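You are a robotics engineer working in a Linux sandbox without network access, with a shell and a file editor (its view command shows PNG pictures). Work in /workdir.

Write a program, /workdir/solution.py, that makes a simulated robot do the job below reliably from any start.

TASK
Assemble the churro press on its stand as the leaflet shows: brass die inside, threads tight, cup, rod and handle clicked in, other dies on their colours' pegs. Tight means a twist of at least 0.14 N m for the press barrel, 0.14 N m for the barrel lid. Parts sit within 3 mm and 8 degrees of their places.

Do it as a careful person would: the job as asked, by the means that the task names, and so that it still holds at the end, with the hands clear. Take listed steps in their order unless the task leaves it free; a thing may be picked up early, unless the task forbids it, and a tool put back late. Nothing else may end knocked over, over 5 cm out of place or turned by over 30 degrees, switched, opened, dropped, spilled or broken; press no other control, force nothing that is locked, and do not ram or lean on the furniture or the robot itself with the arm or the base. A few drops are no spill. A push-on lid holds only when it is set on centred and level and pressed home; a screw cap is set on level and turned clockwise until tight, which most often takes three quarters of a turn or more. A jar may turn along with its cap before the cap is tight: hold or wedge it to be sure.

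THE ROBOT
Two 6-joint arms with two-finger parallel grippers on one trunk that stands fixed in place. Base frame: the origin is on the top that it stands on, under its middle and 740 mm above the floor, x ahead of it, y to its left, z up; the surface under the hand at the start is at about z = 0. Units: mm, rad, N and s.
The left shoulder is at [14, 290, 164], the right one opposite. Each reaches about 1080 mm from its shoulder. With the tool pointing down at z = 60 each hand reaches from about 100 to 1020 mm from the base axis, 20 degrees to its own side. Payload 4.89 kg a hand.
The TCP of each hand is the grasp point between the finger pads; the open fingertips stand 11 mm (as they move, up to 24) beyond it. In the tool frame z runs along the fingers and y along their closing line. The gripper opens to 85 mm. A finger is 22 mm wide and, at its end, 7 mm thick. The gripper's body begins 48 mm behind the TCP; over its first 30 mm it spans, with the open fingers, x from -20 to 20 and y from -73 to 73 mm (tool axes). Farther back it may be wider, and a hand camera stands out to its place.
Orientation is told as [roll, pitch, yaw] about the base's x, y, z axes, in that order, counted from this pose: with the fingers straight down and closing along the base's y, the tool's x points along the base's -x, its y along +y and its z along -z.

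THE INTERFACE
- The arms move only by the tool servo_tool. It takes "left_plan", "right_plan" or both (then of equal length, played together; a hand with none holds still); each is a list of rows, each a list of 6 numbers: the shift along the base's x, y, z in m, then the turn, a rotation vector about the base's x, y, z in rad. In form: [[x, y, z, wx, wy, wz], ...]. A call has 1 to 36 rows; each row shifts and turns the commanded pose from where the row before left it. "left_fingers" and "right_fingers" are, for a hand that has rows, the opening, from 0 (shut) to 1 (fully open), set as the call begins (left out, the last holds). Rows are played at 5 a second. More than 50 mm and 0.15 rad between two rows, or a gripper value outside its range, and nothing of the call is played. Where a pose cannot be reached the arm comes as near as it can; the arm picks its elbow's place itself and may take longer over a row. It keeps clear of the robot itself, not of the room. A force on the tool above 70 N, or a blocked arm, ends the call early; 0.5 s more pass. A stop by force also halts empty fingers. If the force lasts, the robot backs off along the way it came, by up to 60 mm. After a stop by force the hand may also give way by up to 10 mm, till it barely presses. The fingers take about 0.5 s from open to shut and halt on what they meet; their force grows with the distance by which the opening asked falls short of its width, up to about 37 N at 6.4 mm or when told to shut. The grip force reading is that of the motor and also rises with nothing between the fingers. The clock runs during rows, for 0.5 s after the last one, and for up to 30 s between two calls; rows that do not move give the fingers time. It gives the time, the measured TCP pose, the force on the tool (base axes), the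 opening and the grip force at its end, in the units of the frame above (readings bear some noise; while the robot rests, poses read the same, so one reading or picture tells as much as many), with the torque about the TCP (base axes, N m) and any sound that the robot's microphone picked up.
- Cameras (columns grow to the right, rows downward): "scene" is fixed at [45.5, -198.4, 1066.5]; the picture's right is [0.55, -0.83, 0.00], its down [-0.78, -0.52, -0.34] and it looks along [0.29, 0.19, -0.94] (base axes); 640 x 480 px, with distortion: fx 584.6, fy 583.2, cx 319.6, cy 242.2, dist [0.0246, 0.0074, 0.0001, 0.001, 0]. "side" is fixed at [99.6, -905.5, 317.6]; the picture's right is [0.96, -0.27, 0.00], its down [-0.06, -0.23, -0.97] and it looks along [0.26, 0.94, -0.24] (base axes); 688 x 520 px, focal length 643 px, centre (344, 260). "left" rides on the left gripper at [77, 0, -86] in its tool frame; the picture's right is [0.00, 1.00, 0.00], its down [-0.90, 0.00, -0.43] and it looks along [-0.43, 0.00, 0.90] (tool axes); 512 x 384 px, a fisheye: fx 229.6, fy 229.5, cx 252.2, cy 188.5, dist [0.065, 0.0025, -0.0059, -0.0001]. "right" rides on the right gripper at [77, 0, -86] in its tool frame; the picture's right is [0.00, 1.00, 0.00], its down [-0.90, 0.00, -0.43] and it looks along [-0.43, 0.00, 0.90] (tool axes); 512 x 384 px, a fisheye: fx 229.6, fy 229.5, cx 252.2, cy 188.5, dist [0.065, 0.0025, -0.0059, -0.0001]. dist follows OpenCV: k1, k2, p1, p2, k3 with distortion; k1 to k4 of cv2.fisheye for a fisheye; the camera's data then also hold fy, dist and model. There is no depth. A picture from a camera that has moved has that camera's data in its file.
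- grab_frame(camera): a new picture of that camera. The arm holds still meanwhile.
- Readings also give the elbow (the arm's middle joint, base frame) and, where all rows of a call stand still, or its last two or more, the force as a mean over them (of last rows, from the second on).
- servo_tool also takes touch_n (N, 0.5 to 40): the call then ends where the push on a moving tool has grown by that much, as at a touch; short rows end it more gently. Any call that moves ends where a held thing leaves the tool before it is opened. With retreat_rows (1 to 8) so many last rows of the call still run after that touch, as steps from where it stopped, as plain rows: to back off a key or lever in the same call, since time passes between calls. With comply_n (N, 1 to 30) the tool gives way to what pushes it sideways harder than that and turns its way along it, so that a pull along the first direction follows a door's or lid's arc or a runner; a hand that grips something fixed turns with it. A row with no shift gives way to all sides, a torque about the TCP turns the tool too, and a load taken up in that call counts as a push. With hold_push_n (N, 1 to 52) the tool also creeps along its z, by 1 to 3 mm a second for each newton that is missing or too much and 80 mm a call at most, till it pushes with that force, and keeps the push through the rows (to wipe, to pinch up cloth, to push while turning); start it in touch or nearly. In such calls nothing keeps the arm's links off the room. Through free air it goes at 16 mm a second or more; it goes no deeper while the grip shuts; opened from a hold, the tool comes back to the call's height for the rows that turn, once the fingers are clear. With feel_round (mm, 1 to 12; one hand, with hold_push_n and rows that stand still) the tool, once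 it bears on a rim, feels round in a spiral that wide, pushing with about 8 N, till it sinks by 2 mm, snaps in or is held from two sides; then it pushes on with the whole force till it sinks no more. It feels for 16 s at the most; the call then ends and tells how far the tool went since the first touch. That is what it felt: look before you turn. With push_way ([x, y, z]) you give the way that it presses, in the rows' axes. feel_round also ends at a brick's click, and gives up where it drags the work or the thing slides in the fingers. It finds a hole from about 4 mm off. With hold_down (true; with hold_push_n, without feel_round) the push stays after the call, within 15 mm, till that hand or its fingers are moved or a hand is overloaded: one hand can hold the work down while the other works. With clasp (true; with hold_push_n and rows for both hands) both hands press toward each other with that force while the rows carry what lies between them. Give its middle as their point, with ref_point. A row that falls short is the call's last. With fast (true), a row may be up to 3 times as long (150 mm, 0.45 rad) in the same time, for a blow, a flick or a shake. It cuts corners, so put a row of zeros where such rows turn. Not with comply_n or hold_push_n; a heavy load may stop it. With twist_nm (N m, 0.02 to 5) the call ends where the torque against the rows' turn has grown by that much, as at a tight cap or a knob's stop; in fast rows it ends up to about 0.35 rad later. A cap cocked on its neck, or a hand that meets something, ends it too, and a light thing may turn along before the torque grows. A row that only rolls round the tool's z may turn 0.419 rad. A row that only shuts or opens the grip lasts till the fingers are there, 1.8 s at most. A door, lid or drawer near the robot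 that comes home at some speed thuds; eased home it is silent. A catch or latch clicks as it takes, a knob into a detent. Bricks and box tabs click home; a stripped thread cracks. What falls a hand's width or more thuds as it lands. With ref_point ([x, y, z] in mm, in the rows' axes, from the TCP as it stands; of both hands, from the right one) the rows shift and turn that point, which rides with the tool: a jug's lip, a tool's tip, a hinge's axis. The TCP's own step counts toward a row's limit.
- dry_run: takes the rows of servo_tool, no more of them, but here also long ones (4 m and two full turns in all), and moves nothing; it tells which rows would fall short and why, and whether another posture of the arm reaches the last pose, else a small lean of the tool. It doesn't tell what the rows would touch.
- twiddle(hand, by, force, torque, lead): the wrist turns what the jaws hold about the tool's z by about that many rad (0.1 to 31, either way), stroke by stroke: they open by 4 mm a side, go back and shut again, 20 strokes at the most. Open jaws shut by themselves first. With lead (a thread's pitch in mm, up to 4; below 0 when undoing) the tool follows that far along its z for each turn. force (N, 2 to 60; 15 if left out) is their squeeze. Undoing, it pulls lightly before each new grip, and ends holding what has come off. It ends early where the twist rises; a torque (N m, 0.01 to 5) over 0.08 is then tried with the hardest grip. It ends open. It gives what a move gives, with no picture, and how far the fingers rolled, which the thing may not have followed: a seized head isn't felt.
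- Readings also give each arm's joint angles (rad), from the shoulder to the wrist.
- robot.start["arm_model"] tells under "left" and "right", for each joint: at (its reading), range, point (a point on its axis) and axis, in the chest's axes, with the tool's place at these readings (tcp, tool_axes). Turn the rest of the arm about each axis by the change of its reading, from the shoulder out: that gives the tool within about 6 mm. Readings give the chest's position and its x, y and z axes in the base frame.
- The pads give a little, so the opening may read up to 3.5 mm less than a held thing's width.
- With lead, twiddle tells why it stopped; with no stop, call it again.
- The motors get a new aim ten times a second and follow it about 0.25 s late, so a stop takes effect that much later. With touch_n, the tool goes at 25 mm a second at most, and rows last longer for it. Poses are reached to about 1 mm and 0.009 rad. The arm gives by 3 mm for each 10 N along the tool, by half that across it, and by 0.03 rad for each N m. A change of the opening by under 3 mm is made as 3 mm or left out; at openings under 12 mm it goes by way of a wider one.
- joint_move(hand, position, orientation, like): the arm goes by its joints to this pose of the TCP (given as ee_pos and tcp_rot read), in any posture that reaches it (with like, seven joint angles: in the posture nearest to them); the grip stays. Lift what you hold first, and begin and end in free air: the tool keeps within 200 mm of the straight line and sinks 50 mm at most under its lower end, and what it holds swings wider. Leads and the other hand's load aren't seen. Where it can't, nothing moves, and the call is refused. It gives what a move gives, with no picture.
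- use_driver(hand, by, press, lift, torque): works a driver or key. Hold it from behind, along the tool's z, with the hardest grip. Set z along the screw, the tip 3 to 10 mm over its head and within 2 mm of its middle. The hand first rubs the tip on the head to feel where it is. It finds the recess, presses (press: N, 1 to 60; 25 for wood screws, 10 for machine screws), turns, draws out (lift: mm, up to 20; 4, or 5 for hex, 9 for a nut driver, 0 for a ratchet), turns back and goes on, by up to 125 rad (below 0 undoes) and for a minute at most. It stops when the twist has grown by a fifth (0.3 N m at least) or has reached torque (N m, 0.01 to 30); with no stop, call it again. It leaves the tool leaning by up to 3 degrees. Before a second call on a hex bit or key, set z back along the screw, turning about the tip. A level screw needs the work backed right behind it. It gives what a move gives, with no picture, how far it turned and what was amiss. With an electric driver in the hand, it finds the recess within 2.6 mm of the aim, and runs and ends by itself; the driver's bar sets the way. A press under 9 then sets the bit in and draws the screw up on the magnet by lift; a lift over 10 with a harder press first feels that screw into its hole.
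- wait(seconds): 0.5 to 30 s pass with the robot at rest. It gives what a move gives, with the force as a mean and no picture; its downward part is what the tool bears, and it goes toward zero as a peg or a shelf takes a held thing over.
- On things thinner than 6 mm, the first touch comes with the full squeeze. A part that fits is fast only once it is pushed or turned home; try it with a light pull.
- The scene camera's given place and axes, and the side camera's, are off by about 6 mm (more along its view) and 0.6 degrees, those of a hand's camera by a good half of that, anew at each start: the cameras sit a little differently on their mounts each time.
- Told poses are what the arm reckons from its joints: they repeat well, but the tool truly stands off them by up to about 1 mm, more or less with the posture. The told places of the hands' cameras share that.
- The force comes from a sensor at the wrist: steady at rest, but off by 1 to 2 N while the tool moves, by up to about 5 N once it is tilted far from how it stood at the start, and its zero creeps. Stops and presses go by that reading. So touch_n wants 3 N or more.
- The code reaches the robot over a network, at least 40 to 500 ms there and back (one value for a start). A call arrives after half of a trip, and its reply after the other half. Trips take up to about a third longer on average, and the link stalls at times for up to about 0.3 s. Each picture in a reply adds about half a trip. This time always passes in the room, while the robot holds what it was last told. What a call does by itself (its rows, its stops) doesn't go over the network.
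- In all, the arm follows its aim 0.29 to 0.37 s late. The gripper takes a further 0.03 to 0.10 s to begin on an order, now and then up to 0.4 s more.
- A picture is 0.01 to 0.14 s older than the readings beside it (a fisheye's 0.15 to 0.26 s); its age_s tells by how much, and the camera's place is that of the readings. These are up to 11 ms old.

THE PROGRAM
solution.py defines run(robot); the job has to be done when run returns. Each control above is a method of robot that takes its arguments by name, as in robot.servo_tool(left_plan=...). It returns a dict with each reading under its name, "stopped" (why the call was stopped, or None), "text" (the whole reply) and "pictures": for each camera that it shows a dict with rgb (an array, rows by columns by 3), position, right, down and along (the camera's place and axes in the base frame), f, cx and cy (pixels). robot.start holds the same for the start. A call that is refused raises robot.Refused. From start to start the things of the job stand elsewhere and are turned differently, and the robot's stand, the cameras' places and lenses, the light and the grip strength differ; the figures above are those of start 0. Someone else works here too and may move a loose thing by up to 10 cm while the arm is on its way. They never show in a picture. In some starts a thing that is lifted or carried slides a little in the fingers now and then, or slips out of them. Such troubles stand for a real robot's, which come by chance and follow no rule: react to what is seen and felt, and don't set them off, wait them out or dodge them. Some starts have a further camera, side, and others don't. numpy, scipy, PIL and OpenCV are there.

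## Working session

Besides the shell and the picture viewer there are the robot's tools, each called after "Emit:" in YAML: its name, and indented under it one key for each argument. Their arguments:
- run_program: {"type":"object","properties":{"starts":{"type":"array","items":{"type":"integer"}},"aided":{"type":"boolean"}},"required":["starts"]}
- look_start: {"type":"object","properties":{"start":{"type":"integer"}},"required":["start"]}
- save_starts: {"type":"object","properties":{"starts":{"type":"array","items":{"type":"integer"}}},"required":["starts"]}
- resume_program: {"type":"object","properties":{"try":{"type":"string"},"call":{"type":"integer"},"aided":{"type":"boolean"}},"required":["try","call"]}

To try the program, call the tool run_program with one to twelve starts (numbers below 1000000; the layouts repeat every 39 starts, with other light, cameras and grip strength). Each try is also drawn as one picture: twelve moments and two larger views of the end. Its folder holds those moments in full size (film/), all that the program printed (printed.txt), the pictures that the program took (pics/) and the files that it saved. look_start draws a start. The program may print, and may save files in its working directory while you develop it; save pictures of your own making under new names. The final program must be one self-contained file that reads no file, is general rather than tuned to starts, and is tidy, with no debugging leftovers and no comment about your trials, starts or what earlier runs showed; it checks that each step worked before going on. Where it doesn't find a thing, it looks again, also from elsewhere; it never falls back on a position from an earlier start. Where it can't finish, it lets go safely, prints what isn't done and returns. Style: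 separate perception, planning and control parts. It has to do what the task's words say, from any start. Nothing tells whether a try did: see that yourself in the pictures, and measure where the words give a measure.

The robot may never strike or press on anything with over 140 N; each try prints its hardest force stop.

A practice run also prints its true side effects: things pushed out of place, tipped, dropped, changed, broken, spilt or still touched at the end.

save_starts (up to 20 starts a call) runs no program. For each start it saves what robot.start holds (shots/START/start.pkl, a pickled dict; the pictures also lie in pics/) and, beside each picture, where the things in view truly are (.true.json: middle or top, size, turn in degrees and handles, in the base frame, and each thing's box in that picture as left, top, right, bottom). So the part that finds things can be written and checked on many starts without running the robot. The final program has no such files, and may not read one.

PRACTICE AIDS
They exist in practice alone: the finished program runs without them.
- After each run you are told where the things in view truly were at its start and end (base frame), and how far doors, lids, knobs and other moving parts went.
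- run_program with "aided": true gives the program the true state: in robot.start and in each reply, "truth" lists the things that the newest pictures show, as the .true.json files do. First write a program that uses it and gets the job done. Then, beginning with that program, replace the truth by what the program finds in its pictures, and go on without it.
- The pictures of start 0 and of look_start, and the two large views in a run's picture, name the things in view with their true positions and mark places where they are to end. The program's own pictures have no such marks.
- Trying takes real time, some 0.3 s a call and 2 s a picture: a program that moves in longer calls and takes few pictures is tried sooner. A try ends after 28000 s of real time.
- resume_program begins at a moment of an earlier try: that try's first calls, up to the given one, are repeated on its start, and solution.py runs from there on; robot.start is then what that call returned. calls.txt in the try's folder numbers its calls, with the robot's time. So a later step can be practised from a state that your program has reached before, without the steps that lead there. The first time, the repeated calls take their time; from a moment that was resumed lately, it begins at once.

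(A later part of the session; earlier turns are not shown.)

View /workdir/view/ends052.png

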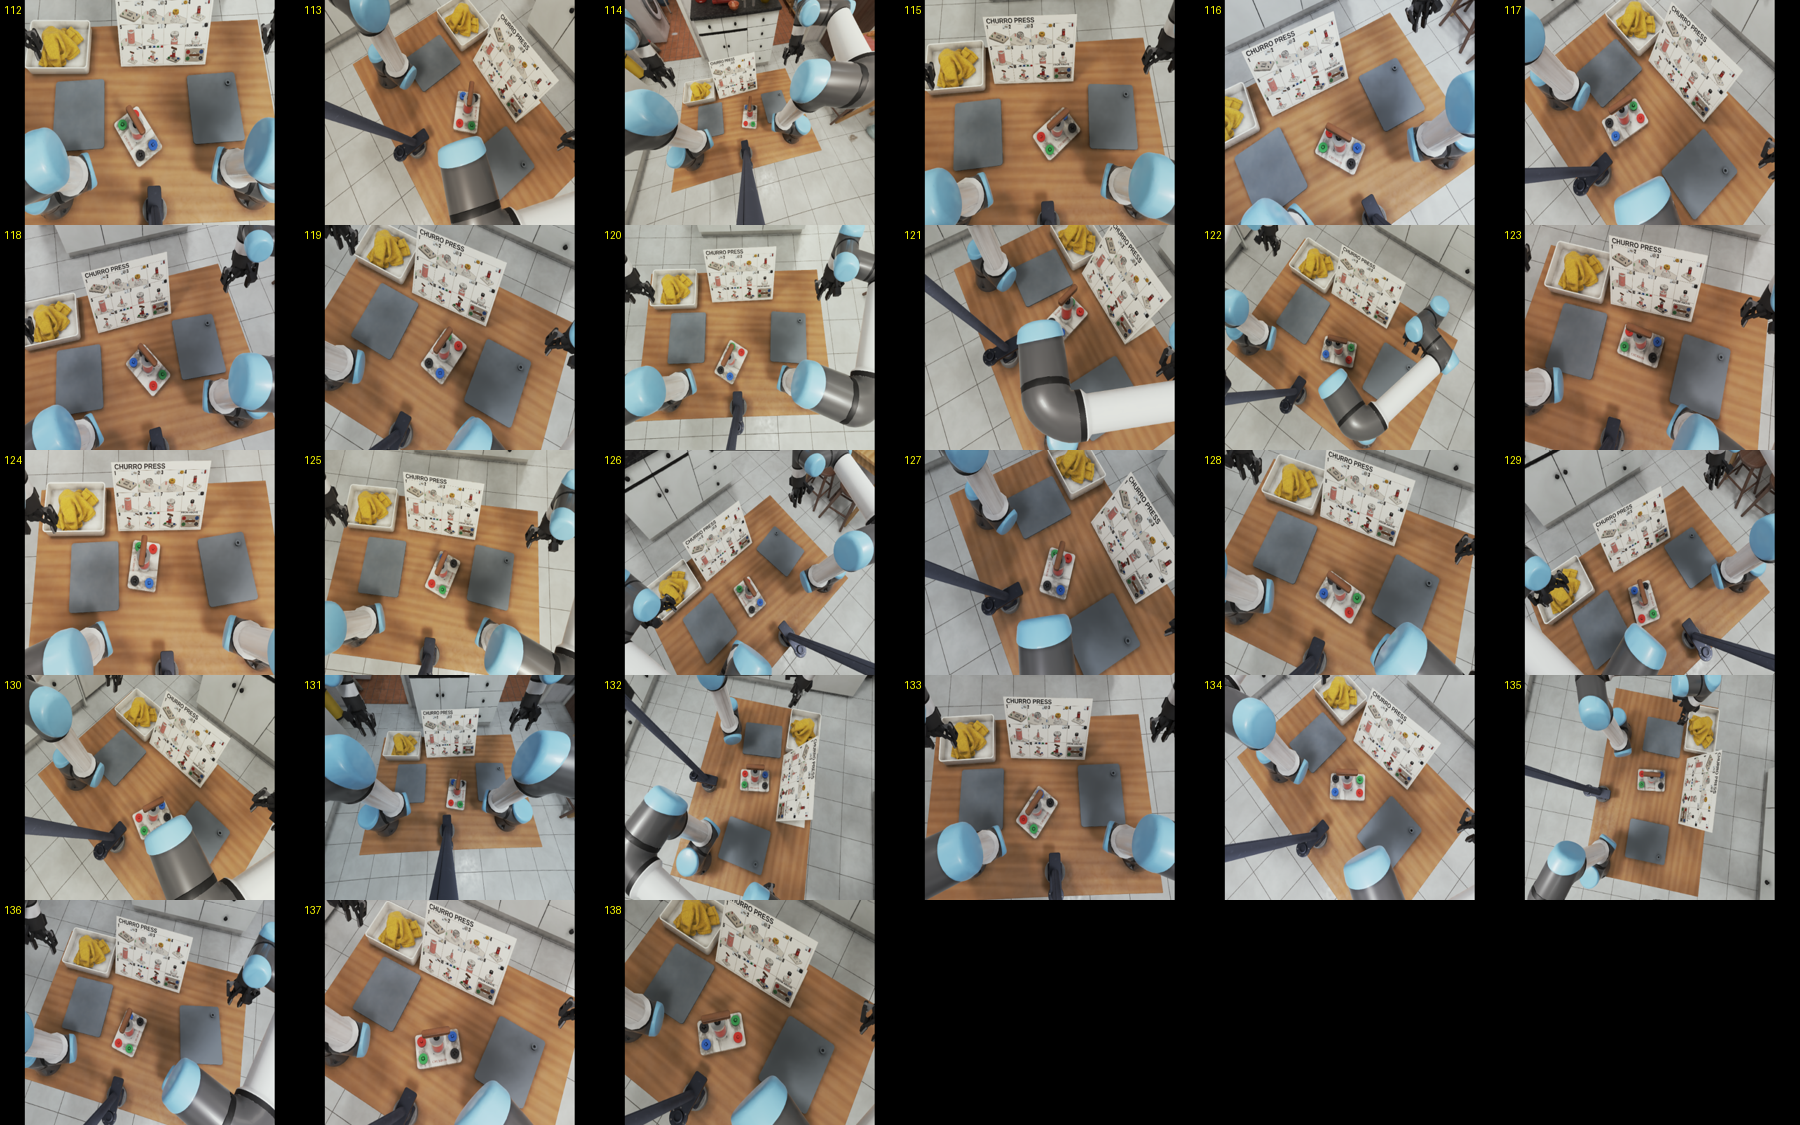

